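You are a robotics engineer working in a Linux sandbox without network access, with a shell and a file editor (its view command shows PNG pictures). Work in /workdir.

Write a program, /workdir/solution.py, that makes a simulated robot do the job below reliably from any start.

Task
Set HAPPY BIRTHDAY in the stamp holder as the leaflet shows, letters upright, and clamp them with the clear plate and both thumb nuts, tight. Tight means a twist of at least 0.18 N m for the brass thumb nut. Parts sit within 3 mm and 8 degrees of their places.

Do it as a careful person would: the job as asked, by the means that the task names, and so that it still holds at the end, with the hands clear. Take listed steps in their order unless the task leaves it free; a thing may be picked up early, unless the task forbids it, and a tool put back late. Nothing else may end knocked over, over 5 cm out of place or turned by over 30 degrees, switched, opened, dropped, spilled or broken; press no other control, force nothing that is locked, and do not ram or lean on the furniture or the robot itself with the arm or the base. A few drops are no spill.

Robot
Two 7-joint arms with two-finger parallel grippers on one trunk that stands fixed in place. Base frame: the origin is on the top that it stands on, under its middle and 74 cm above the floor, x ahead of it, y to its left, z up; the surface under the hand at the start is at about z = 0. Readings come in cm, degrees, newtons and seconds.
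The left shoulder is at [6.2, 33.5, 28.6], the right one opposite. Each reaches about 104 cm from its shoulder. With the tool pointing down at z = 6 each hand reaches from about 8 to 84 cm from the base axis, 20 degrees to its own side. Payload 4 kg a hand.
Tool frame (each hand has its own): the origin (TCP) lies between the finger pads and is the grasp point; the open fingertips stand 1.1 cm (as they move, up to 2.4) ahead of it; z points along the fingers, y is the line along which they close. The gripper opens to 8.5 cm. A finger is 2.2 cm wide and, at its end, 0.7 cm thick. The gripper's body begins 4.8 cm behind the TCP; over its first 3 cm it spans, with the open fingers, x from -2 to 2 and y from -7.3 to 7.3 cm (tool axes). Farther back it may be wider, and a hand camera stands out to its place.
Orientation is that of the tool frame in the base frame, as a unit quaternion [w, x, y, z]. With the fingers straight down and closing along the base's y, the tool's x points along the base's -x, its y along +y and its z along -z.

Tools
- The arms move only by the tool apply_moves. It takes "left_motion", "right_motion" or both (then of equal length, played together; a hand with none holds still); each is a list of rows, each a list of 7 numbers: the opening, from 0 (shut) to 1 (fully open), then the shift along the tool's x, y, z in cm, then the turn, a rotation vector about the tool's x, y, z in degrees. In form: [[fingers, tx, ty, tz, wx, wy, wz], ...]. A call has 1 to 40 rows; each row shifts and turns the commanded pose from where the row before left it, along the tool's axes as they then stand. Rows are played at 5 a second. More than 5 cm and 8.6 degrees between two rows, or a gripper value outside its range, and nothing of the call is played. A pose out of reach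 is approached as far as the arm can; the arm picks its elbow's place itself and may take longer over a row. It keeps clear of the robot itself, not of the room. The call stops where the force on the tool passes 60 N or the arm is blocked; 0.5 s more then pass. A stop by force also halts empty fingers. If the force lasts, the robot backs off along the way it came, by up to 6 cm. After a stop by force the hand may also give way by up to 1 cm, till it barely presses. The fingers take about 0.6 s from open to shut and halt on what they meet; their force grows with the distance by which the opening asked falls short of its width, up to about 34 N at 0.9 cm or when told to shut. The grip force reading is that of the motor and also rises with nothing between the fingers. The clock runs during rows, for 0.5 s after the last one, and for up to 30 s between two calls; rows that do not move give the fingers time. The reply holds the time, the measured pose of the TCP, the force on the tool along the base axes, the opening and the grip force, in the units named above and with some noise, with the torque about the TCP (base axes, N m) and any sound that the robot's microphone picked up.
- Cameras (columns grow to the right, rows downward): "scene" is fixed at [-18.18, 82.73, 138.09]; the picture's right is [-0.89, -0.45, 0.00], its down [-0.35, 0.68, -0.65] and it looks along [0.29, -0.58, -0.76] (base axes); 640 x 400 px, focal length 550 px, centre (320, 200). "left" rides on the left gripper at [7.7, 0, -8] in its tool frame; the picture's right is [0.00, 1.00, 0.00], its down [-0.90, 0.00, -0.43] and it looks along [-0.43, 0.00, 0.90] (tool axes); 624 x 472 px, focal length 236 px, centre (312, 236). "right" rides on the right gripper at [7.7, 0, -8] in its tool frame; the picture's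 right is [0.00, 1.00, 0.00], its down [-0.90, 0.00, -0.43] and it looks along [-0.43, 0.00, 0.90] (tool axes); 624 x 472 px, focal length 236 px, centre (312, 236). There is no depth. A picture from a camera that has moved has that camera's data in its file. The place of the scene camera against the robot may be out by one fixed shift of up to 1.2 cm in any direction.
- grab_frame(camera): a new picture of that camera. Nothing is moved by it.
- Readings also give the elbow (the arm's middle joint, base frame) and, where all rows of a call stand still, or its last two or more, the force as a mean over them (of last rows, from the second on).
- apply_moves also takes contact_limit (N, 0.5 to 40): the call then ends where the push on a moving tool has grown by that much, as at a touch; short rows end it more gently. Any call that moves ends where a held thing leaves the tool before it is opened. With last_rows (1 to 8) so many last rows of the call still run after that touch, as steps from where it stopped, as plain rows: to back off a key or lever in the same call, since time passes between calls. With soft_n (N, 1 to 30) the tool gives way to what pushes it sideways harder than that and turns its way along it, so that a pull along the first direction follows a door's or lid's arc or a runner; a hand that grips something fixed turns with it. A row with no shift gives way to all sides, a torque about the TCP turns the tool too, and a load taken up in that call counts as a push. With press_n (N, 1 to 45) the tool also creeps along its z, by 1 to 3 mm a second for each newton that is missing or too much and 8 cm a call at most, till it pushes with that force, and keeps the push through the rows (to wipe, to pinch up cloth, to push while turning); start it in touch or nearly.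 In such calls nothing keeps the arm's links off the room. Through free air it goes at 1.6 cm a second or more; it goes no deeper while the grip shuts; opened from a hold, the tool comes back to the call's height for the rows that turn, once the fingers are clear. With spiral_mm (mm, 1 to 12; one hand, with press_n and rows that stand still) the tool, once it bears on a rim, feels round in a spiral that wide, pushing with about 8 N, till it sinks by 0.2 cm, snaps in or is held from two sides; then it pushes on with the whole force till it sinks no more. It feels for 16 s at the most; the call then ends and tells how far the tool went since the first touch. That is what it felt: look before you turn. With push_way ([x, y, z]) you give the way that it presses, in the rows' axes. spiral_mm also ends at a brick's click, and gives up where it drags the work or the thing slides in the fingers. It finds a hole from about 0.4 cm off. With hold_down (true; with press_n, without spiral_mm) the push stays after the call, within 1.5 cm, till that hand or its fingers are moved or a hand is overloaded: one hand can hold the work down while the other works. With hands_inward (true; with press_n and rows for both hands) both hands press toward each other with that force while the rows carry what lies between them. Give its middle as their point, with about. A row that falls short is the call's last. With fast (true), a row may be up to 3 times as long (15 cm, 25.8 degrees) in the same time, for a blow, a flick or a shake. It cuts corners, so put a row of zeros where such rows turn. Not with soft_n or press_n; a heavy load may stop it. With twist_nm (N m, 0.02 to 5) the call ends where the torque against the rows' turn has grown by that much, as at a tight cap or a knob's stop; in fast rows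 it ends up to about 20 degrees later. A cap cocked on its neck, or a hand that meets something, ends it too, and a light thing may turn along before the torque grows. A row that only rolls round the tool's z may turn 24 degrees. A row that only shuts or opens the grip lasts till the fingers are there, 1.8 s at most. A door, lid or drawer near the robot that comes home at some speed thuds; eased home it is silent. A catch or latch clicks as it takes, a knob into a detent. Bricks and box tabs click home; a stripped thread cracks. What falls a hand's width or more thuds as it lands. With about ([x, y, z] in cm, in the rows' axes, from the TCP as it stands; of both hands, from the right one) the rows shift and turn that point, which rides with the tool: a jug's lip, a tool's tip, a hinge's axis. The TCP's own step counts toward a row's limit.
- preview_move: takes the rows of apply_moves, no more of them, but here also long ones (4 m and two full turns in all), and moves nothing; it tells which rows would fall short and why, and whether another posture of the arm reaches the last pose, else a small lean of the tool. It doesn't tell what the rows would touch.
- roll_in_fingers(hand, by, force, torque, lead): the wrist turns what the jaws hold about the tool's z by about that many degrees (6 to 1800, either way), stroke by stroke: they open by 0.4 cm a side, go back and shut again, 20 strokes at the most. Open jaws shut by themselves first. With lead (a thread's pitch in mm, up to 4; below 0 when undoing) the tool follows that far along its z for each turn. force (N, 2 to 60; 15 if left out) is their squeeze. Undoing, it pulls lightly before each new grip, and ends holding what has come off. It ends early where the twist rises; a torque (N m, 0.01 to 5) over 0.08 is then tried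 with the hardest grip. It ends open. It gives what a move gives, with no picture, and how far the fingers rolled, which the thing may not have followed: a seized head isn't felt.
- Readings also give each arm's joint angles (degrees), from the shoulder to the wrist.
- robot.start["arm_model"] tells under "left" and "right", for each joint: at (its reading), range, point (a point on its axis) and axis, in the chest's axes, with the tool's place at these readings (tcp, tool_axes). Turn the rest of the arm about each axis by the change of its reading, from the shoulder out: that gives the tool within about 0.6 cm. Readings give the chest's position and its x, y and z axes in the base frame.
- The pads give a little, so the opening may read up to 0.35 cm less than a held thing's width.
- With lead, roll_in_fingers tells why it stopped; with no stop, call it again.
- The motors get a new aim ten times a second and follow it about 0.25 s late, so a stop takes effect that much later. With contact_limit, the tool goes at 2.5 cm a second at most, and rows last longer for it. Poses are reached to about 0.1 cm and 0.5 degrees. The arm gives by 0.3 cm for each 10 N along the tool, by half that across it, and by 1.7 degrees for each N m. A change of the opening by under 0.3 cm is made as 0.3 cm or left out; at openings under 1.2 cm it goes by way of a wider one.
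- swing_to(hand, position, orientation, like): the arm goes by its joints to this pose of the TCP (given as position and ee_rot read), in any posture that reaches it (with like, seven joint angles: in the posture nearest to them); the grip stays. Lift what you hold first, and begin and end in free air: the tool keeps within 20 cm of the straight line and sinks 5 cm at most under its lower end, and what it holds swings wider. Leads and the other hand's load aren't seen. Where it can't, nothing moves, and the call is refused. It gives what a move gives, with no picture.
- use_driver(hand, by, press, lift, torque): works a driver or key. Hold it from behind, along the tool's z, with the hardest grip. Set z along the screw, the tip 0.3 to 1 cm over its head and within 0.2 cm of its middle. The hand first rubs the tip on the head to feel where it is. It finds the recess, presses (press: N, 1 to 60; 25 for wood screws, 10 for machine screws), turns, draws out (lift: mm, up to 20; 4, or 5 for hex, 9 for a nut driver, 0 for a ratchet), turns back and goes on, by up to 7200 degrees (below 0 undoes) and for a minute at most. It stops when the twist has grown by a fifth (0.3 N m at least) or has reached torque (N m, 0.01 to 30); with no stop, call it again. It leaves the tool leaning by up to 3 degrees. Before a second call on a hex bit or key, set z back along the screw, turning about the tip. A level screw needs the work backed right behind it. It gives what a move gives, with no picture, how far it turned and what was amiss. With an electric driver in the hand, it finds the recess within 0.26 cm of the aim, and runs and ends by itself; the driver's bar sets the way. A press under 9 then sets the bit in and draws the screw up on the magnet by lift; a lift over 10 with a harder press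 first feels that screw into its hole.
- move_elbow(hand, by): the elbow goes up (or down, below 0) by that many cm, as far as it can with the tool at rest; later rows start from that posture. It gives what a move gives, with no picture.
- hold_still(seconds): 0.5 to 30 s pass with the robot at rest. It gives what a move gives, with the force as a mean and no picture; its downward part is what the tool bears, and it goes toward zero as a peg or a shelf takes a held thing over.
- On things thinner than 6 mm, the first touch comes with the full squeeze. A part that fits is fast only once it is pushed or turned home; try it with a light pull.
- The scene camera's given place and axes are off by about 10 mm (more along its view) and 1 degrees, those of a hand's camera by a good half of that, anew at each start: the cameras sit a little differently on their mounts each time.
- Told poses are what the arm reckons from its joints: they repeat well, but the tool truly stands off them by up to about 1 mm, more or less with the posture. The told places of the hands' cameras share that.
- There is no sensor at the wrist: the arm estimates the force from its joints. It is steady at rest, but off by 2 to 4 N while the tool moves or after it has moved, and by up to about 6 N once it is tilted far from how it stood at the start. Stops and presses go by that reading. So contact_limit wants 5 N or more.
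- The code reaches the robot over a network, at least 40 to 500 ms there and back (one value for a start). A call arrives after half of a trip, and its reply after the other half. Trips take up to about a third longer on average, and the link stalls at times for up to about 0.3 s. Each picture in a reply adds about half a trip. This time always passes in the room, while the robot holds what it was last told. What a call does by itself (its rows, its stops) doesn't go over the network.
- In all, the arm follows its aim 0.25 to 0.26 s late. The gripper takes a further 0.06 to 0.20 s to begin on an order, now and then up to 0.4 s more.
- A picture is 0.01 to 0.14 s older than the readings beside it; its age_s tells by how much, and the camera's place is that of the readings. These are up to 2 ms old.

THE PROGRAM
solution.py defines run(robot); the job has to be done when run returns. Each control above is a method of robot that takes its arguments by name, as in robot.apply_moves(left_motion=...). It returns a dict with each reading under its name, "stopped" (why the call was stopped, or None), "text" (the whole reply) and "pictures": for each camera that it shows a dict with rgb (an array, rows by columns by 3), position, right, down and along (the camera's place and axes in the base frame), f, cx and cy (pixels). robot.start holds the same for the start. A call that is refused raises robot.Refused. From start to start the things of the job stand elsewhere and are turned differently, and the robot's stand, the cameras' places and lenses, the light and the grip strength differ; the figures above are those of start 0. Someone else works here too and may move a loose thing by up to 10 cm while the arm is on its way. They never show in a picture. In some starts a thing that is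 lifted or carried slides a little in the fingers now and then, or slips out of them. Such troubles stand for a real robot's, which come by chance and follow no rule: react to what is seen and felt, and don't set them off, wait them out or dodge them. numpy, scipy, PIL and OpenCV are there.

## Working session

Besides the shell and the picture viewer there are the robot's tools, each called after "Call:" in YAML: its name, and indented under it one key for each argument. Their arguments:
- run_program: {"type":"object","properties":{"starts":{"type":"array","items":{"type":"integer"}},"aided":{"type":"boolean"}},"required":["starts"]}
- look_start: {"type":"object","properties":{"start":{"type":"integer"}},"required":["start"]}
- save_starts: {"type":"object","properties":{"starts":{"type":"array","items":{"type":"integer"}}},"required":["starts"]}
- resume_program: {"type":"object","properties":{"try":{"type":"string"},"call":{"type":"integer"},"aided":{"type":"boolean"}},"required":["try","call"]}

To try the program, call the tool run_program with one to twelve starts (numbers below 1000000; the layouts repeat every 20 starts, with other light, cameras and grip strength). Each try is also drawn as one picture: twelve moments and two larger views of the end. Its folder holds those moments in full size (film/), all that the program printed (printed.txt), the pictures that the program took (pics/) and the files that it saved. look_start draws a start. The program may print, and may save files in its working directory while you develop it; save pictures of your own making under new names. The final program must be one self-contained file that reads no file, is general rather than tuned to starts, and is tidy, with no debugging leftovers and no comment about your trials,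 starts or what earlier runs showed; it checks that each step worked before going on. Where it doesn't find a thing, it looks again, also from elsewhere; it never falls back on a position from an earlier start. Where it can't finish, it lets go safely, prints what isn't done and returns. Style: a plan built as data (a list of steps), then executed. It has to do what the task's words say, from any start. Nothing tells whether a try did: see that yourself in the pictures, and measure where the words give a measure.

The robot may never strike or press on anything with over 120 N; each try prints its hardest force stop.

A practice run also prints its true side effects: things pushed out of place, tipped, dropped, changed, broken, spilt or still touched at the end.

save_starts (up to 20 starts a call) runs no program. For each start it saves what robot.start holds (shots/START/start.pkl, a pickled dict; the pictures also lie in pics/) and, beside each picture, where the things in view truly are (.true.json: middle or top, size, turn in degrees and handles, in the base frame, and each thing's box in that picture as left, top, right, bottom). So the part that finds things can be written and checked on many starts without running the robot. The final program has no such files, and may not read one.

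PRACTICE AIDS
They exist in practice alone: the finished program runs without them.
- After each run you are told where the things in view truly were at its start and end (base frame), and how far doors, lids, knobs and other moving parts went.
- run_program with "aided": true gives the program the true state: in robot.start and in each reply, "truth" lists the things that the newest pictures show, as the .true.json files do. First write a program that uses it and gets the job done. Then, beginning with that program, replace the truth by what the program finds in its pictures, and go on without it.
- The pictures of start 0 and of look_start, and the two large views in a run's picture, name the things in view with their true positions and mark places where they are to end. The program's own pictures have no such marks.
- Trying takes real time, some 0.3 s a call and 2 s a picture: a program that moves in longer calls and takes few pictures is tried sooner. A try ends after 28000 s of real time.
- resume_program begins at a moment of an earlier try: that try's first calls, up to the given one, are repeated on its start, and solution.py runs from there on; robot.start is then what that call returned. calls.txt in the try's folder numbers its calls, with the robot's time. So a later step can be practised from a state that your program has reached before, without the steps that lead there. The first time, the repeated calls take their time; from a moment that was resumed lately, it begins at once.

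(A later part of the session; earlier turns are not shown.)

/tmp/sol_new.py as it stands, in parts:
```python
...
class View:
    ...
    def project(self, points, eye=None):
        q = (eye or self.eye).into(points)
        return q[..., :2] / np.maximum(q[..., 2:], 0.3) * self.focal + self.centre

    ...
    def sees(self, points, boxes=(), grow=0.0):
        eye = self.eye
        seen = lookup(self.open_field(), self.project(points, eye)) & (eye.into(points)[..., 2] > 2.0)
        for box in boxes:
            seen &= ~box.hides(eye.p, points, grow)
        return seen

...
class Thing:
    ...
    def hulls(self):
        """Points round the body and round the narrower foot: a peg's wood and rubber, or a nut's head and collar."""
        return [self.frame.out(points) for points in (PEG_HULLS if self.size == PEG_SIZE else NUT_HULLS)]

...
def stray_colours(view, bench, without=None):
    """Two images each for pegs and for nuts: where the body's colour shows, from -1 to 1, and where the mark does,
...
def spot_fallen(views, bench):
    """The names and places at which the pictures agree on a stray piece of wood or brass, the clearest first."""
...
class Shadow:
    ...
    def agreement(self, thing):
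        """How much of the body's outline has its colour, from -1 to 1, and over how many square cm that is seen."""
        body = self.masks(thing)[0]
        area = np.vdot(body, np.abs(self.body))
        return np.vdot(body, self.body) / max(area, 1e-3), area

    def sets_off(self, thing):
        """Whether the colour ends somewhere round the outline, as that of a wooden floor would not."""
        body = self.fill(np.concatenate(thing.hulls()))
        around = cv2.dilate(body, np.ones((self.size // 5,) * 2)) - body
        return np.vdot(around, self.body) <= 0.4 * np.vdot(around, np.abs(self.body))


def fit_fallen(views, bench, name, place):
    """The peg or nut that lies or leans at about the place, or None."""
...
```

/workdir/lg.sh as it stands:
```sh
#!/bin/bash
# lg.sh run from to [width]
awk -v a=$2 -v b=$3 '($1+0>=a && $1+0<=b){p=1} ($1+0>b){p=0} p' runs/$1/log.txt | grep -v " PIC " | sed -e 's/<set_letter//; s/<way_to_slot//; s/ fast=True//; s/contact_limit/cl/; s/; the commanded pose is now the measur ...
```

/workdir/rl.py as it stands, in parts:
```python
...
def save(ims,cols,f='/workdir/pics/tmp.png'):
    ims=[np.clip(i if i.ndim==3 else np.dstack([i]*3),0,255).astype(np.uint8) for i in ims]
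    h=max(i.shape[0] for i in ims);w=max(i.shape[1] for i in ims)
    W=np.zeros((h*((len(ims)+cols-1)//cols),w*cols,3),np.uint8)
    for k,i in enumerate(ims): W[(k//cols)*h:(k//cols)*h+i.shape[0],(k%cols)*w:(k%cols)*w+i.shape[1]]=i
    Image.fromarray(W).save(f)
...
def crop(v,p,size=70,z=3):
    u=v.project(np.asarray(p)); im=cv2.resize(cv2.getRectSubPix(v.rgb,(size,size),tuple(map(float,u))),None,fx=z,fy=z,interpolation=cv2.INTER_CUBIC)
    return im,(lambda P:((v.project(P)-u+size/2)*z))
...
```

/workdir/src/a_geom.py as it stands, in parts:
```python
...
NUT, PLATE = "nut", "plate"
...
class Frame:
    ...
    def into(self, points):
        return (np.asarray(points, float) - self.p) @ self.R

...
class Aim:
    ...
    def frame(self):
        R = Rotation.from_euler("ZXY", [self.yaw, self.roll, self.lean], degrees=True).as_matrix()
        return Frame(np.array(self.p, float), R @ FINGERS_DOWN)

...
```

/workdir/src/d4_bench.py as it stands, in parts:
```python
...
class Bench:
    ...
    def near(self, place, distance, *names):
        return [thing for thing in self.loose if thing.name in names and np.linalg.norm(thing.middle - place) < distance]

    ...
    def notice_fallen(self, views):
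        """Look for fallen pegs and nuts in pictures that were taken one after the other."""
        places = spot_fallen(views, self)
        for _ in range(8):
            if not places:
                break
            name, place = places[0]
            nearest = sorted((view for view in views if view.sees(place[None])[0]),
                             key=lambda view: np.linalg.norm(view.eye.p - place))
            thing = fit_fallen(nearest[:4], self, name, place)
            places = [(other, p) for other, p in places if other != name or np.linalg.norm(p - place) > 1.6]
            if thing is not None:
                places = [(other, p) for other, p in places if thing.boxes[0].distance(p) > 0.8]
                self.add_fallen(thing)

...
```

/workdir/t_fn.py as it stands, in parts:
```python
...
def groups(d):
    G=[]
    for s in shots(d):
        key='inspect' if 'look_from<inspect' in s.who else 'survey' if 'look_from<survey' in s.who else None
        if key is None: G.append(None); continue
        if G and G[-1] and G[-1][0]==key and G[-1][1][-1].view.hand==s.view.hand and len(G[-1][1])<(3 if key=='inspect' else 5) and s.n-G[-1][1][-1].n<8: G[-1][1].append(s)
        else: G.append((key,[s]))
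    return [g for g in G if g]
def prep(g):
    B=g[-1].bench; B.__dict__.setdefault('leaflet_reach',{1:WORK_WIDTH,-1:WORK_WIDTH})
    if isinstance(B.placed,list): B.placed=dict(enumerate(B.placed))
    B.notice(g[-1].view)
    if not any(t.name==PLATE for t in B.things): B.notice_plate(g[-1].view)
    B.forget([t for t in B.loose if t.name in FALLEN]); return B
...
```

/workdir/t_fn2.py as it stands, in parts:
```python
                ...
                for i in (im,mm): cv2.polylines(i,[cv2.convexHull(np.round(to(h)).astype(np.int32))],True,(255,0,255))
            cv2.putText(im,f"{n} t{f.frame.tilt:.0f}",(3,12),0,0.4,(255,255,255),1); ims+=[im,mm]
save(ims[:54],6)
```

Call:
run_program:
  starts: [6042,6044,6047,6048,6049,6050,6052,6054]
  aided: true

```text
start 6042: the program ran to its end; ended at 733 s after 482 calls; force stops 0; side effects: none; picture: runs/026_start6042/film.png
truly, at the start (base frame, cm): letter h peg middle [38.2, 20.1, 3.5], turned 157.0 degrees; letter a peg middle [40.8, -23.7, 3.5], turned 170.0 degrees; letter p peg middle [27.5, 20.0, 3.7], turned -90.0 degrees; letter p peg middle [30.4, -35.9, 3.5], turned -72.0 degrees; letter y peg middle [30.3, 38.6, 3.5], turned 10.0 degrees; letter b peg middle [29.8, -15.4, 3.5], turned 94.0 degrees; letter i peg middle [47.4, 28.7, 3.5], turned 163.0 degrees; letter r peg middle [45.2, -14.3, 3.5], turned -21.0 degrees; letter t peg middle [32.9, -0.4, 3.5], turned -70.0 degrees; letter h peg middle [46.6, -25.9, 3.5], turned 42.0 degrees; letter d peg middle [42.5, 26.2, 3.5], turned -115.0 degrees; letter a peg middle [31.3, 19.9, 3.5], turned -144.0 degrees; letter y peg middle [32.8, -4.0, 3.5], turned 69.0 degrees; clamp plate middle [38.5, 3.0, 4.0], turned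 -90.0 degrees; brass thumb nut middle [45.3, 15.4, 2.4], turned -151.0 degrees; brass thumb nut middle [44.5, -7.4, 2.4], turned 162.0 degrees
truly, at the end (base frame, cm): letter h peg middle [38.2, 20.1, 3.5], turned 157.0 degrees; letter a peg middle [40.8, -23.7, 3.5], turned 170.0 degrees; letter p peg middle [27.5, 20.0, 3.7], turned -90.0 degrees; letter p peg middle [30.4, -35.9, 3.5], turned -72.0 degrees; letter y peg middle [30.3, 38.6, 3.5], turned 10.0 degrees; letter b peg middle [29.8, -15.4, 3.5], turned 94.0 degrees; letter i peg middle [47.4, 28.7, 3.5], turned 163.0 degrees; letter r peg middle [45.2, -14.3, 3.5], turned -21.0 degrees; letter t peg middle [32.9, -0.4, 3.5], turned -70.0 degrees; letter h peg middle [46.6, -25.9, 3.5], turned 42.0 degrees; letter d peg middle [42.5, 26.2, 3.5], turned -115.0 degrees; letter a peg middle [31.3, 19.9, 3.5], turned -144.0 degrees; letter y peg middle [32.8, -4.0, 3.5], turned 69.0 degrees; clamp plate middle [27.1, 3.0, 4.9], turned -90.0 degrees; brass thumb nut middle [27.0, 12.8, 7.7], turned 21.0 degrees; brass thumb nut middle [27.0, -6.8, 7.7], turned -8.0 degrees
91 DROP nut at [5, 11, 11] -> [('thumb', [13.7, 11.7, 2.4], 180)]
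110 DROP nut at [0, 10, 11] -> [('thumb', [8.1, 7.8, 2.8], 157)]
[110] run the left nut down onto the plate: there is no nut on the stud
151 DROP fallen nut at [19, 13, 11] -> []
226 DROP nut at [10, 9, 11] -> [('thumb', [14.6, 8.6, 2.6], 47)]
302 DROP nut at [14, 0, 11] -> [('thumb', [15.4, 0.3, 2.4], 0)]
320 DROP nut at [8, 5, 11] -> [('thumb', [15.6, 4.2, 2.4], 180)]
398 DROP fallen nut at [18, 8, 11] -> []
[407] run the right nut down onto the plate: the left hand did not get where it was sent: stopped in row 2 (left hand): the held thing 
done, t=733 cpu=73

start 6044: the program ran to its end; ended at 248 s after 220 calls; force stops 1, the hardest at 60 N; side effects: none; picture: runs/026_start6044/film.png
truly, at the start (base frame, cm): letter h peg middle [25.7, 16.8, 3.5], turned 95.0 degrees; letter a peg middle [42.6, -25.9, 3.5], turned 94.0 degrees; letter p peg middle [27.6, 11.8, 3.5], turned -68.0 degrees; letter p peg middle [34.1, -26.9, 3.5], turned -136.0 degrees; letter y peg middle [22.0, 32.8, 3.5], turned 54.0 degrees; letter b peg middle [28.5, -16.1, 3.5], turned 89.0 degrees; letter i peg middle [32.9, 37.0, 3.5], turned 171.0 degrees; letter r peg middle [32.0, -19.8, 3.5], turned 178.0 degrees; letter t peg middle [38.0, 11.7, 3.5], turned -44.0 degrees; letter h peg middle [38.3, -37.0, 3.5], turned -161.0 degrees; letter d peg middle [25.4, 30.3, 3.5], turned -70.0 degrees; letter a peg middle [28.3, 5.3, 3.5], turned 105.0 degrees; letter y peg middle [39.0, -13.3, 3.5], turned 36.0 degrees; clamp plate middle [33.5, -2.0, 4.0], turned -90.0 degrees; brass thumb nut middle [33.5, 16.0, 2.4], turned 75.0 degrees; brass thumb nut middle [40.4, -8.1, 2.4], turned -97.0 degrees
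truly, at the end (base frame, cm): letter h peg middle [25.7, 16.8, 3.5], turned 95.0 degrees; letter a peg middle [42.6, -25.9, 3.5], turned 94.0 degrees; letter p peg middle [27.6, 11.8, 3.5], turned -68.0 degrees; letter p peg middle [34.1, -26.9, 3.5], turned -136.0 degrees; letter y peg middle [22.0, 32.8, 3.5], turned 54.0 degrees; letter i peg middle [32.9, 37.0, 3.5], turned 171.0 degrees; letter r peg middle [32.0, -19.8, 3.5], turned 178.0 degrees; letter h peg middle [38.3, -37.0, 3.5], turned -161.0 degrees; letter d peg middle [25.4, 30.3, 3.5], turned -70.0 degrees; letter y peg middle [39.0, -13.3, 3.5], turned 36.0 degrees; clamp plate middle [22.1, -2.0, 4.9], turned -90.0 degrees; brass thumb nut middle [22.0, 7.8, 7.7], turned 67.0 degrees; brass thumb nut middle [5.0, 4.4, 1.3], turned -3.0 degrees; letter e peg middle [22.5, 24.2, 3.7], turned -90.0 degrees; letter n peg middle [22.5, -32.8, 3.7], turned -90.0 degrees; letter k peg middle [29.5, -23.6, 3.7], turned -90.0 degrees
92 DROP nut at [0, 10, 11] -> [('thumb', [-17.0, 6.4, 1.3], 90)]
[92] run the left nut down onto the plate: there is no nut on the stud
105 DROP nut at [0, 10, 9] -> [('thumb', [0.1, 9.8, 7.7], 0), ('thumb', [-17.0, 6.5, 1.3], 90)]
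[111] run the right nut down onto the plate: no nut is in sight
lost

start 6047: the program ran to its end; ended at 159 s after 112 calls; force stops 0; side effects: none; picture: runs/026_start6047/film.png
truly, at the start (base frame, cm): letter h peg middle [40.9, 17.2, 3.5], turned -80.0 degrees; letter a peg middle [26.7, -26.2, 3.5], turned -173.0 degrees; letter p peg middle [33.3, 13.2, 3.5], turned -26.0 degrees; letter p peg middle [25.4, -38.4, 3.5], turned 30.0 degrees; letter y peg middle [40.1, 25.9, 3.5], turned -95.0 degrees; letter b peg middle [26.1, -22.5, 3.5], turned -117.0 degrees; letter i peg middle [22.7, 35.9, 3.5], turned -96.0 degrees; letter r peg middle [24.5, -16.2, 3.5], turned -32.0 degrees; letter t peg middle [27.7, 11.6, 3.5], turned 48.0 degrees; letter h peg middle [43.6, -25.4, 3.5], turned -170.0 degrees; letter d peg middle [26.1, 37.3, 3.5], turned -91.0 degrees; letter a peg middle [28.0, -9.7, 3.5], turned -12.0 degrees; letter y peg middle [32.8, -19.4, 3.5], turned 19.0 degrees; clamp plate middle [33.5, -2.0, 4.0], turned -90.0 degrees; brass thumb nut middle [41.8, 0.6, 2.4], turned 125.0 degrees; brass thumb nut middle [39.7, -11.9, 2.4], turned 34.0 degrees
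truly, at the end (base frame, cm): letter h peg middle [40.9, 17.2, 3.5], turned -80.0 degrees; letter a peg middle [26.7, -26.2, 3.5], turned -173.0 degrees; letter p peg middle [33.3, 13.2, 3.5], turned -26.0 degrees; letter p peg middle [25.4, -38.4, 3.5], turned 30.0 degrees; letter y peg middle [40.1, 25.9, 3.5], turned -95.0 degrees; letter b peg middle [26.1, -22.5, 3.5], turned -117.0 degrees; letter i peg middle [22.7, 35.9, 3.5], turned -96.0 degrees; letter r peg middle [24.5, -16.2, 3.5], turned -32.0 degrees; letter t peg middle [27.7, 11.6, 3.5], turned 48.0 degrees; letter h peg middle [43.6, -25.4, 3.5], turned -170.0 degrees; letter d peg middle [26.1, 37.3, 3.5], turned -91.0 degrees; letter a peg middle [28.0, -9.7, 3.5], turned -12.0 degrees; letter y peg middle [32.8, -19.4, 3.5], turned 19.0 degrees; clamp plate middle [22.0, -2.1, 4.9], turned -91.0 degrees; brass thumb nut middle [45.4, 2.1, 0.9], turned 78.0 degrees; brass thumb nut middle [21.2, 11.5, 2.9], turned -28.0 degrees
91 DROP nut at [16, 4, 11] -> [('thumb', [23.4, 4.1, 0.9], 180)]
109 DROP nut at [0, 10, 9] -> [('thumb', [-0.8, 13.5, 2.9], 151)]
[109] run the left nut down onto the plate: there is no nut on the stud
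[112] run the left nut down onto the plate: there was no room to grasp the nut
[112] run the left nut down onto the plate: there was no room to grasp the nut
[112] run the left nut down onto the plate: there was no room to grasp the nut
[112] run the left nut down onto the plate: there was no room to grasp the nut
[112] run the left nut down onto the plate: there was no room to grasp the nut
[112] run the left nut down onto the plate: there was no room to grasp the nut
[112] run the left nut down onto the plate: there was no room to grasp the nut
[112] run the left nut down onto the plate: there was no room to grasp the nut
[112] run the left nut down onto the plate: there was no room to grasp the nut
Not done: run the left nut down onto the plate

start 6048: the program ran to its end; ended at 558 s after 333 calls; force stops 0; side effects: none; picture: runs/026_start6048/film.png
truly, at the start (base frame, cm): letter h peg middle [38.6, 24.4, 3.5], turned 81.0 degrees; letter a peg middle [26.6, -33.3, 3.5], turned -79.0 degrees; letter p peg middle [34.5, 20.4, 3.5], turned -138.0 degrees; letter p peg middle [33.2, -24.9, 3.5], turned -95.0 degrees; letter y peg middle [32.7, 27.1, 3.5], turned 36.0 degrees; letter b peg middle [28.0, -10.7, 3.5], turned 160.0 degrees; letter i peg middle [31.7, 36.6, 3.5], turned 94.0 degrees; letter r peg middle [41.4, 4.3, 3.5], turned 82.0 degrees; letter t peg middle [39.2, 17.2, 3.5], turned -54.0 degrees; letter h peg middle [35.2, -28.5, 3.5], turned -81.0 degrees; letter d peg middle [37.8, 37.3, 3.5], turned 107.0 degrees; letter a peg middle [29.5, 20.0, 3.7], turned -90.0 degrees; letter y peg middle [40.3, -14.8, 3.5], turned 3.0 degrees; clamp plate middle [33.5, 3.0, 4.0], turned -90.0 degrees; brass thumb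 nut middle [41.9, 9.6, 2.4], turned 135.0 degrees; brass thumb nut middle [36.5, -16.0, 2.4], turned -90.0 degrees
truly, at the end (base frame, cm): letter h peg middle [38.6, 24.4, 3.5], turned 81.0 degrees; letter a peg middle [26.6, -33.3, 3.5], turned -79.0 degrees; letter p peg middle [34.5, 20.4, 3.5], turned -138.0 degrees; letter p peg middle [33.2, -24.9, 3.5], turned -95.0 degrees; letter y peg middle [32.7, 27.1, 3.5], turned 36.0 degrees; letter b peg middle [28.0, -10.7, 3.5], turned 160.0 degrees; letter i peg middle [31.7, 36.6, 3.5], turned 94.0 degrees; letter r peg middle [41.4, 4.3, 3.5], turned 82.0 degrees; letter t peg middle [39.2, 17.2, 3.5], turned -54.0 degrees; letter h peg middle [35.2, -28.5, 3.5], turned -81.0 degrees; letter d peg middle [37.8, 37.3, 3.5], turned 107.0 degrees; letter a peg middle [29.5, 20.0, 3.7], turned -90.0 degrees; letter y peg middle [40.3, -14.8, 3.5], turned 3.0 degrees; clamp plate middle [22.2, 3.0, 4.9], turned -90.0 degrees; brass thumb nut middle [32.9, 3.1, 2.8], turned 0.0 degrees; brass thumb nut middle [22.1, 12.8, 7.7], turned -88.0 degrees
91 DROP nut at [20, 7, 11] -> [('thumb', [17.9, 6.4, 2.8], 90)]
110 DROP nut at [13, -15, 11] -> [('thumb', [14.5, -19.0, 2.4], 0)]
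128 DROP nut at [9, -7, 11] -> [('thumb', [10.1, -10.3, 2.4], 0)]
147 DROP nut at [0, 10, 9] -> [('thumb', [0.1, 9.7, 7.7], 0)]
[153] run the right nut down onto the plate: no nut is in sight
lost

start 6049: the program ran to its end; ended at 302 s after 214 calls; force stops 0; side effects: none; picture: runs/026_start6049/film.png
truly, at the start (base frame, cm): letter h peg middle [41.4, 17.9, 3.5], turned 29.0 degrees; letter a peg middle [43.3, -10.5, 3.5], turned 148.0 degrees; letter p peg middle [40.5, 3.5, 3.5], turned 151.0 degrees; letter p peg middle [36.0, -39.0, 3.5], turned -117.0 degrees; letter y peg middle [32.5, 20.5, 3.5], turned -74.0 degrees; letter b peg middle [39.8, -3.2, 3.5], turned 99.0 degrees; letter i peg middle [36.3, 35.5, 3.5], turned -161.0 degrees; letter r peg middle [27.1, -17.0, 3.5], turned 2.0 degrees; letter t peg middle [40.6, 13.4, 3.5], turned -51.0 degrees; letter h peg middle [26.2, -29.4, 3.5], turned -90.0 degrees; letter d peg middle [38.4, 28.3, 3.5], turned -40.0 degrees; letter a peg middle [28.3, -6.8, 3.5], turned -22.0 degrees; letter y peg middle [41.5, -18.7, 3.5], turned 75.0 degrees; clamp plate middle [33.5, -2.0, 4.0], turned -90.0 degrees; brass thumb nut middle [36.5, 17.0, 2.4], turned -90.0 degrees; brass thumb nut middle [33.6, -22.1, 2.4], turned -135.0 degrees
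truly, at the end (base frame, cm): letter h peg middle [41.4, 17.9, 3.5], turned 29.0 degrees; letter p peg middle [36.0, -39.0, 3.5], turned -117.0 degrees; letter y peg middle [32.5, 20.5, 3.5], turned -74.0 degrees; letter i peg middle [36.3, 35.5, 3.5], turned -161.0 degrees; letter r peg middle [27.1, -17.0, 3.5], turned 2.0 degrees; letter t peg middle [40.6, 13.4, 3.5], turned -51.0 degrees; letter h peg middle [26.2, -29.4, 3.5], turned -90.0 degrees; letter d peg middle [38.4, 28.3, 3.5], turned -40.0 degrees; letter a peg middle [28.3, -6.8, 3.5], turned -22.0 degrees; letter y peg middle [41.5, -18.7, 3.5], turned 75.0 degrees; clamp plate middle [21.9, -2.2, 4.9], turned -90.0 degrees; brass thumb nut middle [22.0, 7.7, 7.7], turned -90.0 degrees; brass thumb nut middle [22.0, -11.9, 7.7], turned -62.0 degrees; letter n peg middle [22.5, -32.8, 3.7], turned -90.0 degrees; letter k peg middle [29.5, -23.6, 3.7], turned -90.0 degrees; letter e peg middle [22.5, 24.2, 3.7], turned -90.0 degrees
91 DROP nut at [0, 10, 11] -> [('thumb', [4.9, 13.0, 2.4], 0)]
[91] run the left nut down onto the plate: there is no nut on the stud
103 DROP nut at [7, -7, 11] -> [('thumb', [5.0, 13.1, 2.4], 0), ('thumb', [7.9, -10.2, 2.4], 0)]
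122 DROP nut at [8, -10, 11] -> [('thumb', [10.1, -9.8, 2.8], 90)]
142 DROP nut at [0, 10, 9] -> [('thumb', [0.1, 9.8, 7.7], 0)]
167 DROP fallen nut at [11, 0, 4] -> []
187 DROP nut at [11, -2, 11] -> [('thumb', [10.9, -2.1, 2.4], 0)]
done, t=302 cpu=24

start 6050: the program ran to its end; ended at 241 s after 156 calls; force stops 0; side effects: none; picture: runs/026_start6050/film.png
truly, at the start (base frame, cm): letter h peg middle [45.9, 15.3, 3.5], turned -160.0 degrees; letter a peg middle [45.6, -20.5, 3.5], turned 67.0 degrees; letter p peg middle [31.4, 18.1, 3.5], turned 84.0 degrees; letter p peg middle [37.9, -31.0, 3.5], turned 154.0 degrees; letter y peg middle [47.8, 19.2, 3.5], turned -171.0 degrees; letter b peg middle [27.5, -14.0, 3.7], turned -177.0 degrees; letter i peg middle [48.5, 30.2, 3.5], turned 45.0 degrees; letter r peg middle [41.5, -17.6, 3.5], turned 177.0 degrees; letter t peg middle [38.0, 17.9, 3.5], turned 159.0 degrees; letter h peg middle [25.7, -30.8, 3.5], turned 55.0 degrees; letter d peg middle [38.1, 29.7, 3.5], turned 134.0 degrees; letter a peg middle [45.7, -8.3, 3.5], turned -63.0 degrees; letter y peg middle [38.5, -13.6, 3.5], turned 156.0 degrees; clamp plate middle [38.5, 3.0, 4.0], turned -90.0 degrees; brass thumb nut middle [46.8, -0.6, 2.4], turned -119.0 degrees; brass thumb nut middle [45.6, 5.6, 2.4], turned -31.0 degrees
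truly, at the end (base frame, cm): letter h peg middle [45.9, 15.3, 3.5], turned -160.0 degrees; letter a peg middle [45.6, -20.5, 3.5], turned 67.0 degrees; letter p peg middle [31.4, 18.1, 3.5], turned 84.0 degrees; letter p peg middle [37.9, -31.0, 3.5], turned 154.0 degrees; letter y peg middle [47.8, 19.2, 3.5], turned -171.0 degrees; letter b peg middle [27.5, -14.0, 3.7], turned -177.0 degrees; letter i peg middle [48.5, 30.2, 3.5], turned 45.0 degrees; letter r peg middle [41.5, -17.6, 3.5], turned 177.0 degrees; letter t peg middle [38.0, 17.9, 3.5], turned 159.0 degrees; letter h peg middle [25.7, -30.8, 3.5], turned 55.0 degrees; letter d peg middle [38.1, 29.7, 3.5], turned 134.0 degrees; letter a peg middle [45.7, -8.3, 3.5], turned -63.0 degrees; letter y peg middle [38.5, -13.6, 3.5], turned 156.0 degrees; clamp plate middle [26.9, 3.1, 4.9], turned -90.0 degrees; brass thumb nut middle [33.0, 8.6, 2.4], turned -141.0 degrees; brass thumb nut middle [33.1, 11.5, 2.4], turned -159.0 degrees
92 DROP nut at [0, 10, 11] -> [('thumb', [6.1, 8.5, 2.4], 180)]
[92] run the left nut down onto the plate: there is no nut on the stud
103 DROP nut at [16, -2, 11] -> [('thumb', [19.6, -3.7, 2.3], 0), ('thumb', [6.1, 8.5, 2.3], 180)]
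121 DROP nut at [10, 3, 11] -> [('thumb', [15.7, -0.9, 2.3], 0), ('thumb', [6.1, 8.5, 2.3], 180)]
139 DROP nut at [0, 10, 11] -> [('thumb', [6.0, 5.6, 2.3], 0), ('thumb', [6.1, 8.5, 2.3], 180)]
[139] run the left nut down onto the plate: there is no nut on the stud
[141] run the left nut down onto the plate: there was no room to grasp the nut
[156] run the left nut down onto the plate: there was no room to grasp the nut
[156] run the left nut down onto the plate: there was no room to grasp the nut
[156] run the left nut down onto the plate: there was no room to grasp the nut
[156] run the left nut down onto the plate: there was no room to grasp the nut
[156] run the left nut down onto the plate: there was no room to grasp the nut
Not done: run the left nut down onto the plate

start 6052: the program ran to its end; ended at 216 s after 176 calls; force stops 0; side effects: none; picture: runs/026_start6052/film.png
truly, at the start (base frame, cm): letter h peg middle [50.8, 18.0, 3.5], turned 69.0 degrees; letter a peg middle [47.1, -36.0, 3.5], turned -101.0 degrees; letter p peg middle [40.8, 11.4, 3.5], turned -169.0 degrees; letter p peg middle [52.8, -5.9, 3.5], turned 121.0 degrees; letter y peg middle [44.1, 33.1, 3.5], turned 41.0 degrees; letter b peg middle [42.8, -23.1, 3.5], turned 110.0 degrees; letter i peg middle [45.4, 20.2, 3.5], turned 91.0 degrees; letter r peg middle [49.4, -2.6, 3.5], turned 3.0 degrees; letter t peg middle [38.2, -2.2, 3.5], turned -160.0 degrees; letter h peg middle [44.4, -28.6, 3.5], turned 172.0 degrees; letter d peg middle [31.2, 36.3, 3.5], turned -96.0 degrees; letter a peg middle [49.2, 14.6, 3.5], turned -28.0 degrees; letter y peg middle [48.7, -12.6, 3.5], turned 65.0 degrees; clamp plate middle [43.5, -2.0, 4.0],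 turned -90.0 degrees; brass thumb nut middle [49.8, 6.9, 2.4], turned -171.0 degrees; brass thumb nut middle [49.7, -21.6, 2.4], turned -63.0 degrees
truly, at the end (base frame, cm): letter h peg middle [50.8, 18.0, 3.5], turned 69.0 degrees; letter a peg middle [47.1, -36.0, 3.5], turned -101.0 degrees; letter p peg middle [40.8, 11.4, 3.5], turned -169.0 degrees; letter p peg middle [52.8, -5.9, 3.5], turned 121.0 degrees; letter y peg middle [44.1, 33.1, 3.5], turned 41.0 degrees; letter b peg middle [42.8, -23.1, 3.5], turned 110.0 degrees; letter i peg middle [45.4, 20.2, 3.5], turned 91.0 degrees; letter r peg middle [49.4, -2.6, 3.5], turned 3.0 degrees; letter t peg middle [38.2, -2.2, 3.5], turned -160.0 degrees; letter h peg middle [44.4, -28.6, 3.5], turned 172.0 degrees; letter d peg middle [31.2, 36.3, 3.5], turned -96.0 degrees; letter a peg middle [49.2, 14.6, 3.5], turned -28.0 degrees; letter y peg middle [48.7, -12.6, 3.5], turned 65.0 degrees; clamp plate middle [24.9, -2.1, 3.2], turned -82.0 degrees; brass thumb nut middle [49.8, 6.9, 2.4], turned -171.0 degrees; brass thumb nut middle [49.7, -21.6, 2.4], turned -63.0 degrees
78 DROP plate at [0, 0, 9] -> [('plate', [-7.0, -0.1, 3.2], 126)]
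[78] lay the plate over the studs: the plate is no longer where it was seen
[81] lay the plate over the studs: no plate is in sight
lost

start 6054: the program ran to its end; ended at 478 s after 360 calls; force stops 0; side effects: none; picture: runs/026_start6054/film.png
truly, at the start (base frame, cm): letter h peg middle [45.1, 15.1, 3.5], turned -154.0 degrees; letter a peg middle [41.9, -27.7, 3.5], turned 171.0 degrees; letter p peg middle [32.7, 13.3, 3.5], turned -178.0 degrees; letter p peg middle [41.9, -31.9, 3.5], turned 48.0 degrees; letter y peg middle [31.3, 42.6, 3.5], turned -9.0 degrees; letter b peg middle [30.0, -10.3, 3.5], turned -83.0 degrees; letter i peg middle [31.7, 32.8, 3.5], turned 37.0 degrees; letter r peg middle [43.2, -12.6, 3.5], turned 3.0 degrees; letter t peg middle [46.0, 19.2, 3.5], turned 69.0 degrees; letter h peg middle [30.2, -33.4, 3.5], turned 176.0 degrees; letter d peg middle [46.0, 26.1, 3.5], turned 24.0 degrees; letter a peg middle [31.3, 21.8, 3.5], turned 47.0 degrees; letter y peg middle [44.1, -6.1, 3.5], turned 17.0 degrees; clamp plate middle [38.5, 3.0, 4.0], turned -90.0 degrees; brass thumb nut middle [46.9, 7.2, 2.4], turned -91.0 degrees; brass thumb nut middle [30.8, -16.5, 2.4], turned 17.0 degrees
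truly, at the end (base frame, cm): letter h peg middle [45.1, 15.1, 3.5], turned -154.0 degrees; letter a peg middle [41.9, -27.7, 3.5], turned 171.0 degrees; letter p peg middle [41.9, -31.9, 3.5], turned 48.0 degrees; letter y peg middle [31.3, 42.6, 3.5], turned -9.0 degrees; letter b peg middle [30.0, -10.3, 3.5], turned -83.0 degrees; letter i peg middle [31.7, 32.8, 3.5], turned 37.0 degrees; letter r peg middle [43.2, -12.6, 3.5], turned 3.0 degrees; letter t peg middle [46.0, 19.2, 3.5], turned 69.0 degrees; letter h peg middle [30.2, -33.4, 3.5], turned 176.0 degrees; letter a peg middle [41.1, 23.2, 3.5], turned -41.0 degrees; letter y peg middle [44.1, -6.1, 3.5], turned 16.0 degrees; clamp plate middle [27.0, 3.1, 4.9], turned -90.0 degrees; brass thumb nut middle [15.8, 1.2, 1.3], turned 112.0 degrees; brass thumb nut middle [24.2, 19.5, 2.8], turned 33.0 degrees; stamp holder middle [27.0, 3.0, 4.6], turned -90.0 degrees; stamp setting board middle [33.0, 3.0, 1.4], turned -90.0 degrees
78 DROP plate at [8, 0, 11] -> [('plate', [11.5, -0.2, 4.0], 0)]
114 DROP nut at [0, 10, 9] -> [('thumb', [-13.7, 15.1, 0.9], 180)]
[114] run the left nut down onto the plate: there is no nut on the stud
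126 DROP nut at [0, 10, 9] -> [('thumb', [-13.7, 15.1, 0.9], 180), ('thumb', [-2.8, 16.4, 2.8], 90)]
[126] run the left nut down onto the plate: there is no nut on the stud
238 DROP A at [14, 20, 6] -> [('a', [14.1, 20.1, 3.5], 0)]
297 DROP nut at [0, 10, 9] -> [('thumb', [-11.3, -1.8, 1.3], 90), ('thumb', [-2.8, 16.4, 2.8], 90)]
[297] run the left nut down onto the plate: there is no nut on the stud
[299] run the left nut down onto the plate: there was no room to grasp the fallen nut
[324] run the left nut down onto the plate: there was no room to grasp the fallen nut
[333] run the left nut down onto the plate: there was no room to grasp the fallen nut
[342] run the left nut down onto the plate: there was no room to grasp the fallen nut
[351] run the left nut down onto the plate: there was no room to grasp the fallen nut
Not done: run the left nut down onto the plate
```

```bash
cd /workdir; grep -B4 -A3 "passed\|force on the tool" runs/026_start6044/log.txt | grep -v "changed by" | cut -c1-330 | tail -20; export OMP_NUM_THREADS=1; python3 t_st.py 026_start6047 026_start6050 026_start6054; ./lg.sh 026_start6048 153 333 170 | grep -v "travel\|park" | head -50
```

```text
75 PIC right look<bring<lay_plate 23
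76 t77.0 mv travel<bring<lay_plate right=9 -> [21.96, -2.14, 12.27] y90.0 l0.1 r-0.1 g1.80 F [0.9, 1.0, 0.9] M0.08  J 53 22 -12 120 8 39 20
77 PIC right look<bring<lay_plate 24
78 t80.4 mv lower<seat<lay_plate right=13 contact_limit=7 -> [22.02, -2.1, 8.74] y90.1 l0.2 r-0.1 g1.80 F [1.7, 1.7, 1.1] M0.16  J 54 27 -11 122 10 32 18
79 t97.7 mv feel<lay_plate right=3 press_n=8 spiral_mm=2.0 push_way=[0.0, -0.0, 1.0] -> [22.11, -2.04, 6.84] y90.3 l0.1 r-0.4 g1.80 F [-1.2, 1.4, 0.2] M0.38 the right tool went since the first touch: [0.12, 0.07, -0.16] | stopped in row 3 (right hand): the force on the tool passed its limit at 60 N (the readings are from after t
80 t98.7 mv grip<release<lay_plate right=1 -> [22.26, -1.98, 6.94] y89.8 l0.2 r-0.3 g3.43 F [0.5, 2.1, 1.1] M0.12  J 55 29 -10 123 11 29 16
81 t100.1 mv release<lay_plate right=4 -> [22.15, -2.0, 10.33] y89.8 l0.2 r-0.3 g3.43 F [-0.7, 2.3, -1.1] M0.18  J 53 25 -12 121 10 35 18
82 PIC right look<lay_plate 25
026_start6047
   [('fallen peg', [-0.3, -2.9, 4.5], 84), ('nut', [23.3, 4.0, 0.9], 0), ('fallen peg', [0.2, 3.1, 4.8], 90)] ['plate']
    room -0.2 right y40 l-15 r-5 w4.1 g5.3 c1.59 by [0.1 0.  4.3] [ 1.8 10.   2.8]
    room -0.2 right y40 l-15 r-5 w4.1 g5.3 c1.64 by [0.1 0.  2.7] [ 5.8 22.4  0.4]
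    picks 668
    room -0.3 left y-14 l-19 r0 w2.7 g3.4 c1.19 by [ 6.   0.  -2.4] [32.  80.   1.5]
    room -0.3 right y-14 l-19 r0 w2.7 g3.4 c0.42 by [ 6.   0.  -2.4] [32.  80.   1.5]
    picks 182
    room -0.16 left y90 l0 r0 w1.5 g2.1 c1.35 by [0.1 0.  2.7] [ 5.8 22.4  0.4]
    room -0.16 right y90 l0 r0 w1.5 g2.1 c0.54 by [0.1 0.  2.7] [ 5.8 22.4  0.4]
    picks 713
026_start6050
   [('fallen peg', [0.2, -2.6, 5.0], 95), ('fallen peg', [-0.0, 2.4, 4.7], 81), ('nut', [6.0, 5.5, 2.3], 0), ('fallen nut', [6.1, 8.3, 2.4], 180)] ['plate']
    room -0.2 left y86 l0 r3 w1.5 g2.6 c0.80 by [-0.1 -0.   2.6] [ 5.8 22.4  0.4]
    room -0.2 right y86 l0 r3 w1.5 g2.6 c0.21 by [-0.1 -0.   2.6] [ 5.8 22.4  0.4]
    picks 982
    room -0.21 left y-97 l0 r-3 w1.5 g2.6 c0.21 by [-0.1 -0.   4.3] [ 1.8 10.   2.8]
    room -0.21 right y-97 l0 r-3 w1.5 g2.6 c1.05 by [-0.1 -0.   4.3] [ 1.8 10.   2.8]
    picks 972
    room -0.27 left y89 l9 r0 w2.7 g3.4 c0.95 by [-0.1 -0.   2.6] [ 5.8 22.4  0.4]
    room -0.27 right y90 l9 r0 w2.7 g3.4 c0.40 by [-0.1 -0.   2.6] [ 5.8 22.4  0.4]
    picks 170
    room -0.16 left y-89 l0 r0 w2.7 g3.4 c0.61 by [-0.1 -0.   2.6] [ 5.8 22.4  0.4]
    room -0.16 right y-89 l0 r0 w2.7 g3.4 c1.10 by [-0.1 -0.   2.6] [ 5.8 22.4  0.4]
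    picks 252
026_start6054
   [('fallen peg', [-1.0, -3.2, 3.9], 90), ('fallen peg', [0.3, 1.9, 5.1], 93), ('fallen nut', [-2.0, 16.6, 3.0], 116), ('fallen nut', [-11.1, -1.8, 1.3], 90)] ['plate']
    room -0.17 left y26 l0 r0 w4.1 g5.3 c1.12 by [-0.1 -0.   2.6] [ 5.8 22.4  0.4]
    room -0.17 right y26 l0 r0 w4.1 g5.3 c1.08 by [-0.1 -0.   2.6] [ 5.8 22.4  0.4]
    picks 938
    room -0.2 right y88 l0 r-6 w1.5 g2.1 c0.31 by [-0.1 -0.   2.6] [ 5.8 22.4  0.4]
    room -0.2 left y-91 l0 r6 w1.5 g2.1 c0.60 by [-0.1 -0.   2.6] [ 5.8 22.4  0.4]
    picks 860
    room 0.04 right y177 l0 r0 w2.7 g3.4 c0.96 by [ 0.5 23.9 -0.9] [ 3.  17.   1.6]
    room 0.04 right y-2 l0 r0 w2.7 g3.4 c0.90 by [ 0.5 23.9 -0.9] [ 3.  17.   1.6]
    picks 24
    room -0.57 left y-156 l0 r0 w2.7 g3.4 c1.03 by [ 6.   0.  -2.4] [32.  80.   1.5]
    room -0.57 left y23 l0 r0 w2.7 g3.4 c1.03 by [ 6.   0.  -2.4] [32.  80.   1.5]
    picks 36
== run the right nut down onto the plate try 0 after call 153 cpu 17
168 t297.4 mv take<stand_up<find<start_nut<_only_start right=5 cl=9 -> [40.06, 9.5, 4.45] y97.2 l0.1 r-0.2 g2.84 F [1.7, -1.1, -0.9] M0.05  J 49 48 -4 84 4 47 43
169 t298.9 mv grip<take<stand_up<find<start_nut<_only_start right=1 -> [40.05, 9.55, 4.52] y97.2 l0.3 r0.3 g1.73 F [-1.1, 0.5, -1.4] M0.06  J 49 48 -4 84 4 48 43
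170 t300.7 mv take<stand_up<find<start_nut<_only_start right=3 cl=20 -> [39.91, 9.59, 6.49] y97.2 l0.3 r0.2 g1.73 F [-0.7, 0.3, -1.2] M-0.01  J 49 47 -4 83 4 50 43
173 t309.5 mv lower<put_down<stand_up<find<start_nut<_only_start right=8 cl=7 -> [33.03, 3.1, 4.51] y0.1 l0.2 r0.1 g1.67 F [0.2, 1.3, -0.9] M0.02 STOP 8: touch J 65 40 18
174 t310.9 mv grip<release<put_down<stand_up<find<start_nut<_only_start right=1 -> [33.03, 3.11, 4.5] y0.1 l0.2 r0.1 g2.75 F [0.0, 1.7, -1.2] M0.02  J 65 40 18 105 -19 38
175 t312.6 mv release<put_down<stand_up<find<start_nut<_only_start right=4 -> [33.02, 3.1, 7.96] y0.1 l0.2 r0.1 g2.75 F [1.4, 0.1, -3.1] M-0.02  J 66 36 19 104 -17 42 -37
!! [153] run the right nut down onto the plate no nut is in sight
```

```bash
cd /workdir && export OMP_NUM_THREADS=1; python3 t_fn.py 026_start6048 026_start6047 026_start6044 026_start6054 | grep -v "^[^:]*: PHANTOM[^;]*\(; PHANTOM[^;]*\)*$" | sed 's/PHANTOM fallen peg \[[^]]*\] t[0-9]*;* *//g' | cut -c1-150 | head -60
```

```text
026_start6048 i94 1.1s: thumb e0.11 t90/90
026_start6048 i131 3.4s: MISS thumb [17.9  6.4  2.8] t90
026_start6048 i157 1.2s: thumb e0.10 t90/90
026_start6048 i179 1.1s: MISS thumb [10.9  0.   2.8] t90
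026_start6048 s189 1.7s: MISS thumb [10.9  0.   2.8] t90
026_start6048 s205 1.9s: thumb e0.13 t90/90; 
026_start6048 i220 2.2s: MISS thumb [10.9  0.   2.8] t90
026_start6048 s230 2.5s: MISS thumb [10.9  0.   2.8] t90
026_start6048 s249 1.7s: thumb e0.43 t101/90
026_start6048 i264 1.6s: MISS thumb [10.9  0.   2.8] t90
026_start6048 s274 1.9s: thumb e0.12 t1/0; MISS thumb [10.9  0.   2.8] t90
026_start6048 i294 1.0s: thumb e0.14 t90/90
026_start6048 i303 2.2s: MISS thumb [10.9  0.   2.8] t90
026_start6048 s312 3.3s: thumb e0.15 t90/90
026_start6048 i327 1.1s: MISS thumb [10.9  0.   2.8] t90
026_start6047 i94 3.6s: MISS thumb [23.4  4.1  0.9] t180
026_start6044 s130 1.3s: MISS thumb [-16.9   6.5   1.3] t90
026_start6044 s181 1.9s: thumb e0.07 t2/0
026_start6044 i199 0.8s: MISS thumb [-16.9   6.5   1.3] t90
026_start6054 s55 3.2s: 
026_start6054 s132 3.7s: thumb e0.07 t180/180; BAD thumb e0.77 t113/90
026_start6054 i147 1.7s: thumb e0.04 t180/180; MISS thumb [-2.8 16.4  2.8] t90
026_start6054 i156 0.9s: thumb e0.09 t180/180; thumb e0.14 t90/90
026_start6054 i173 3.9s: MISS thumb [19.2  6.   2.8] t90; MISS thumb [-2.8 16.4  2.8] t90
026_start6054 i182 1.2s: MISS thumb [-2.8 16.4  2.8] t90
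026_start6054 s208 3.6s: thumb e0.28 t90/90; BAD thumb e0.77 t107/90
026_start6054 i223 0.7s: thumb e0.20 t90/90
026_start6054 i241 2.3s: thumb e0.16 t90/90; BAD thumb e1.05 t108/90; 
026_start6054 i250 1.2s: MISS thumb [-2.8 16.4  2.8] t90
026_start6054 i259 4.5s: thumb e0.13 t90/90; MISS thumb [-2.8 16.4  2.8] t90
026_start6054 i282 4.2s: MISS thumb [-2.8 16.4  2.8] t90
026_start6054 s302 3.3s: BAD thumb e0.33 t112/90; BAD thumb e0.85 t116/90
026_start6054 i318 0.7s: thumb e0.20 t90/90
026_start6054 i327 0.7s: thumb e0.18 t90/90
026_start6054 i336 0.7s: thumb e0.20 t90/90
026_start6054 i345 0.7s: thumb e0.19 t90/90
026_start6054 i354 0.7s: thumb e0.20 t90/90
```

```bash
cd /workdir && cat > t_fn3.py <<'E'
from t_fn import *
ims=[]
for a in sys.argv[1:]:
    d,n,x,y=a.split(':')
    key,g=[x for x in groups(d) if x[1][0].n==int(n)][0]
    B=prep(g); V=[s.view for s in g]
    t=min((t for s in g for t in s.truth),key=lambda t:np.linalg.norm(B.holder.into(t['centre'])[:2]-(float(x),float(y)))); c=np.array(t['centre'])
    kind=FALLEN_NUT if 'nut' in t['name'] else FALLEN_PEG
    P=[p for k,p in spot_fallen(V,B) if k==kind and np.linalg.norm(p-c)<2.5]
    last={}
    def tr(fr,ev,arg):
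        if fr.f_code.co_name!='fit_fallen': return None
        def l(fr,ev,arg):
            if ev=='return': last.update(fr.f_locals)
            return l
        return l
    sys.settrace(tr); r=fit_fallen([v for v in V if v.sees(c[None])[0]][:4],B,kind,P[0] if P else c); sys.settrace(None)
    f=last['pose'](last['x'])
    print(a,'spots',len(P),P and (P[0]-c).round(1),'fit',r is not None,(f.middle-c).round(2),'t%d/%d'%(f.frame.tilt,t['tilt']),[np.round(s.agreement(f),2).tolist()+[s.sets_off(f)] for s in last['shadows']],[x.name for x in B.near(c,2,NUT)])
    for v in [v for v in V if v.sees(c[None])[0]][:3]:
        im,to=crop(v,c,70,2); u=v.project(c); m=stray_colours(v,B)[kind]
        mm=cv2.resize(cv2.getRectSubPix(np.dstack([128+127*m[0]]*2+[128+127*m[0]-60*m[1]]).astype(np.float32),(70,70),tuple(map(float,u))),None,fx=2,fy=2)
        for h in f.hulls():
            for i in (im,mm): cv2.polylines(i,[cv2.convexHull(np.round(to(h)).astype(np.int32))],True,(255,0,255))
        cv2.putText(im,f"{n} t{f.frame.tilt:.0f}",(3,12),0,0.4,(255,255,255),1); ims+=[im,mm]
    while len(ims)%6: ims.append(np.zeros((140,140,3)))
save(ims[:54],6)
E
export OMP_NUM_THREADS=1; python3 t_fn3.py 026_start6048:179:11:0 026_start6048:220:11:0 026_start6048:131:18:6 026_start6047:94:23:4 026_start6054:173:19:6 026_start6054:250:-3:16 026_start6044:130:-17:6 023_start6008:747:17:7
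```

```text
026_start6048:179:11:0 spots 15 [ 0.1 -0.   0.3] fit False [0.09 0.07 0.08] t90/90 [[0.6899999976158142, 4.670000076293945, np.True_], [0.699999988079071, 4.619999885559082, np.True_], [0.4699999988079071, 4.260000228881836, np.True_]] []
026_start6048:220:11:0 spots 15 [ 0.1 -0.  -0.5] fit False [0.1  0.07 0.08] t89/90 [[0.7099999785423279, 4.960000038146973, np.True_], [0.6700000166893005, 5.0, np.True_], [0.4699999988079071, 4.510000228881836, np.True_]] []
026_start6048:131:18:6 spots 24 [ 0.6  1.1 -1.2] fit False [ 0.57  1.09 -1.21] t175/90 [[0.0, 0.0, np.True_], [0.0, 0.0, np.True_]] []
026_start6047:94:23:4 spots 35 [ 0.1 -0.1 -0.1] fit True [-0.12 -0.14 -0.02] t180/180 [[1.0, 4.789999961853027, np.True_], [0.9700000286102295, 6.050000190734863, np.True_], [0.949999988079071, 6.010000228881836, np.True_]] []
026_start6054:173:19:6 spots 17 [0.3 0.5 0.3] fit False [0.34 0.1  0.2 ] t109/90 [[0.6499999761581421, 4.25, np.True_], [0.49000000953674316, 5.119999885559082, np.True_], [0.8600000143051147, 4.730000019073486, np.True_]] []
026_start6054:250:-3:16 spots 21 [0.3 0.6 0.3] fit False [ 0.58  0.24 -0.05] t130/90 [[0.5299999713897705, 4.199999809265137, np.True_], [0.8700000047683716, 4.369999885559082, np.True_], [0.8899999856948853, 4.159999847412109, np.True_]] []
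026_start6044:130:-17:6 spots 0 [] fit False [0.12 0.14 0.  ] t90/90 [[0.5099999904632568, 6.429999828338623, np.True_], [0.800000011920929, 5.860000133514404, np.True_]] []
023_start6008:747:17:7 spots 17 [ 0.2  0.  -0.2] fit False [-0.16 -0.33  0.13] t46/47 [[0.5299999713897705, 5.619999885559082, np.True_], [0.9399999976158142, 6.670000076293945, np.True_]] []
```

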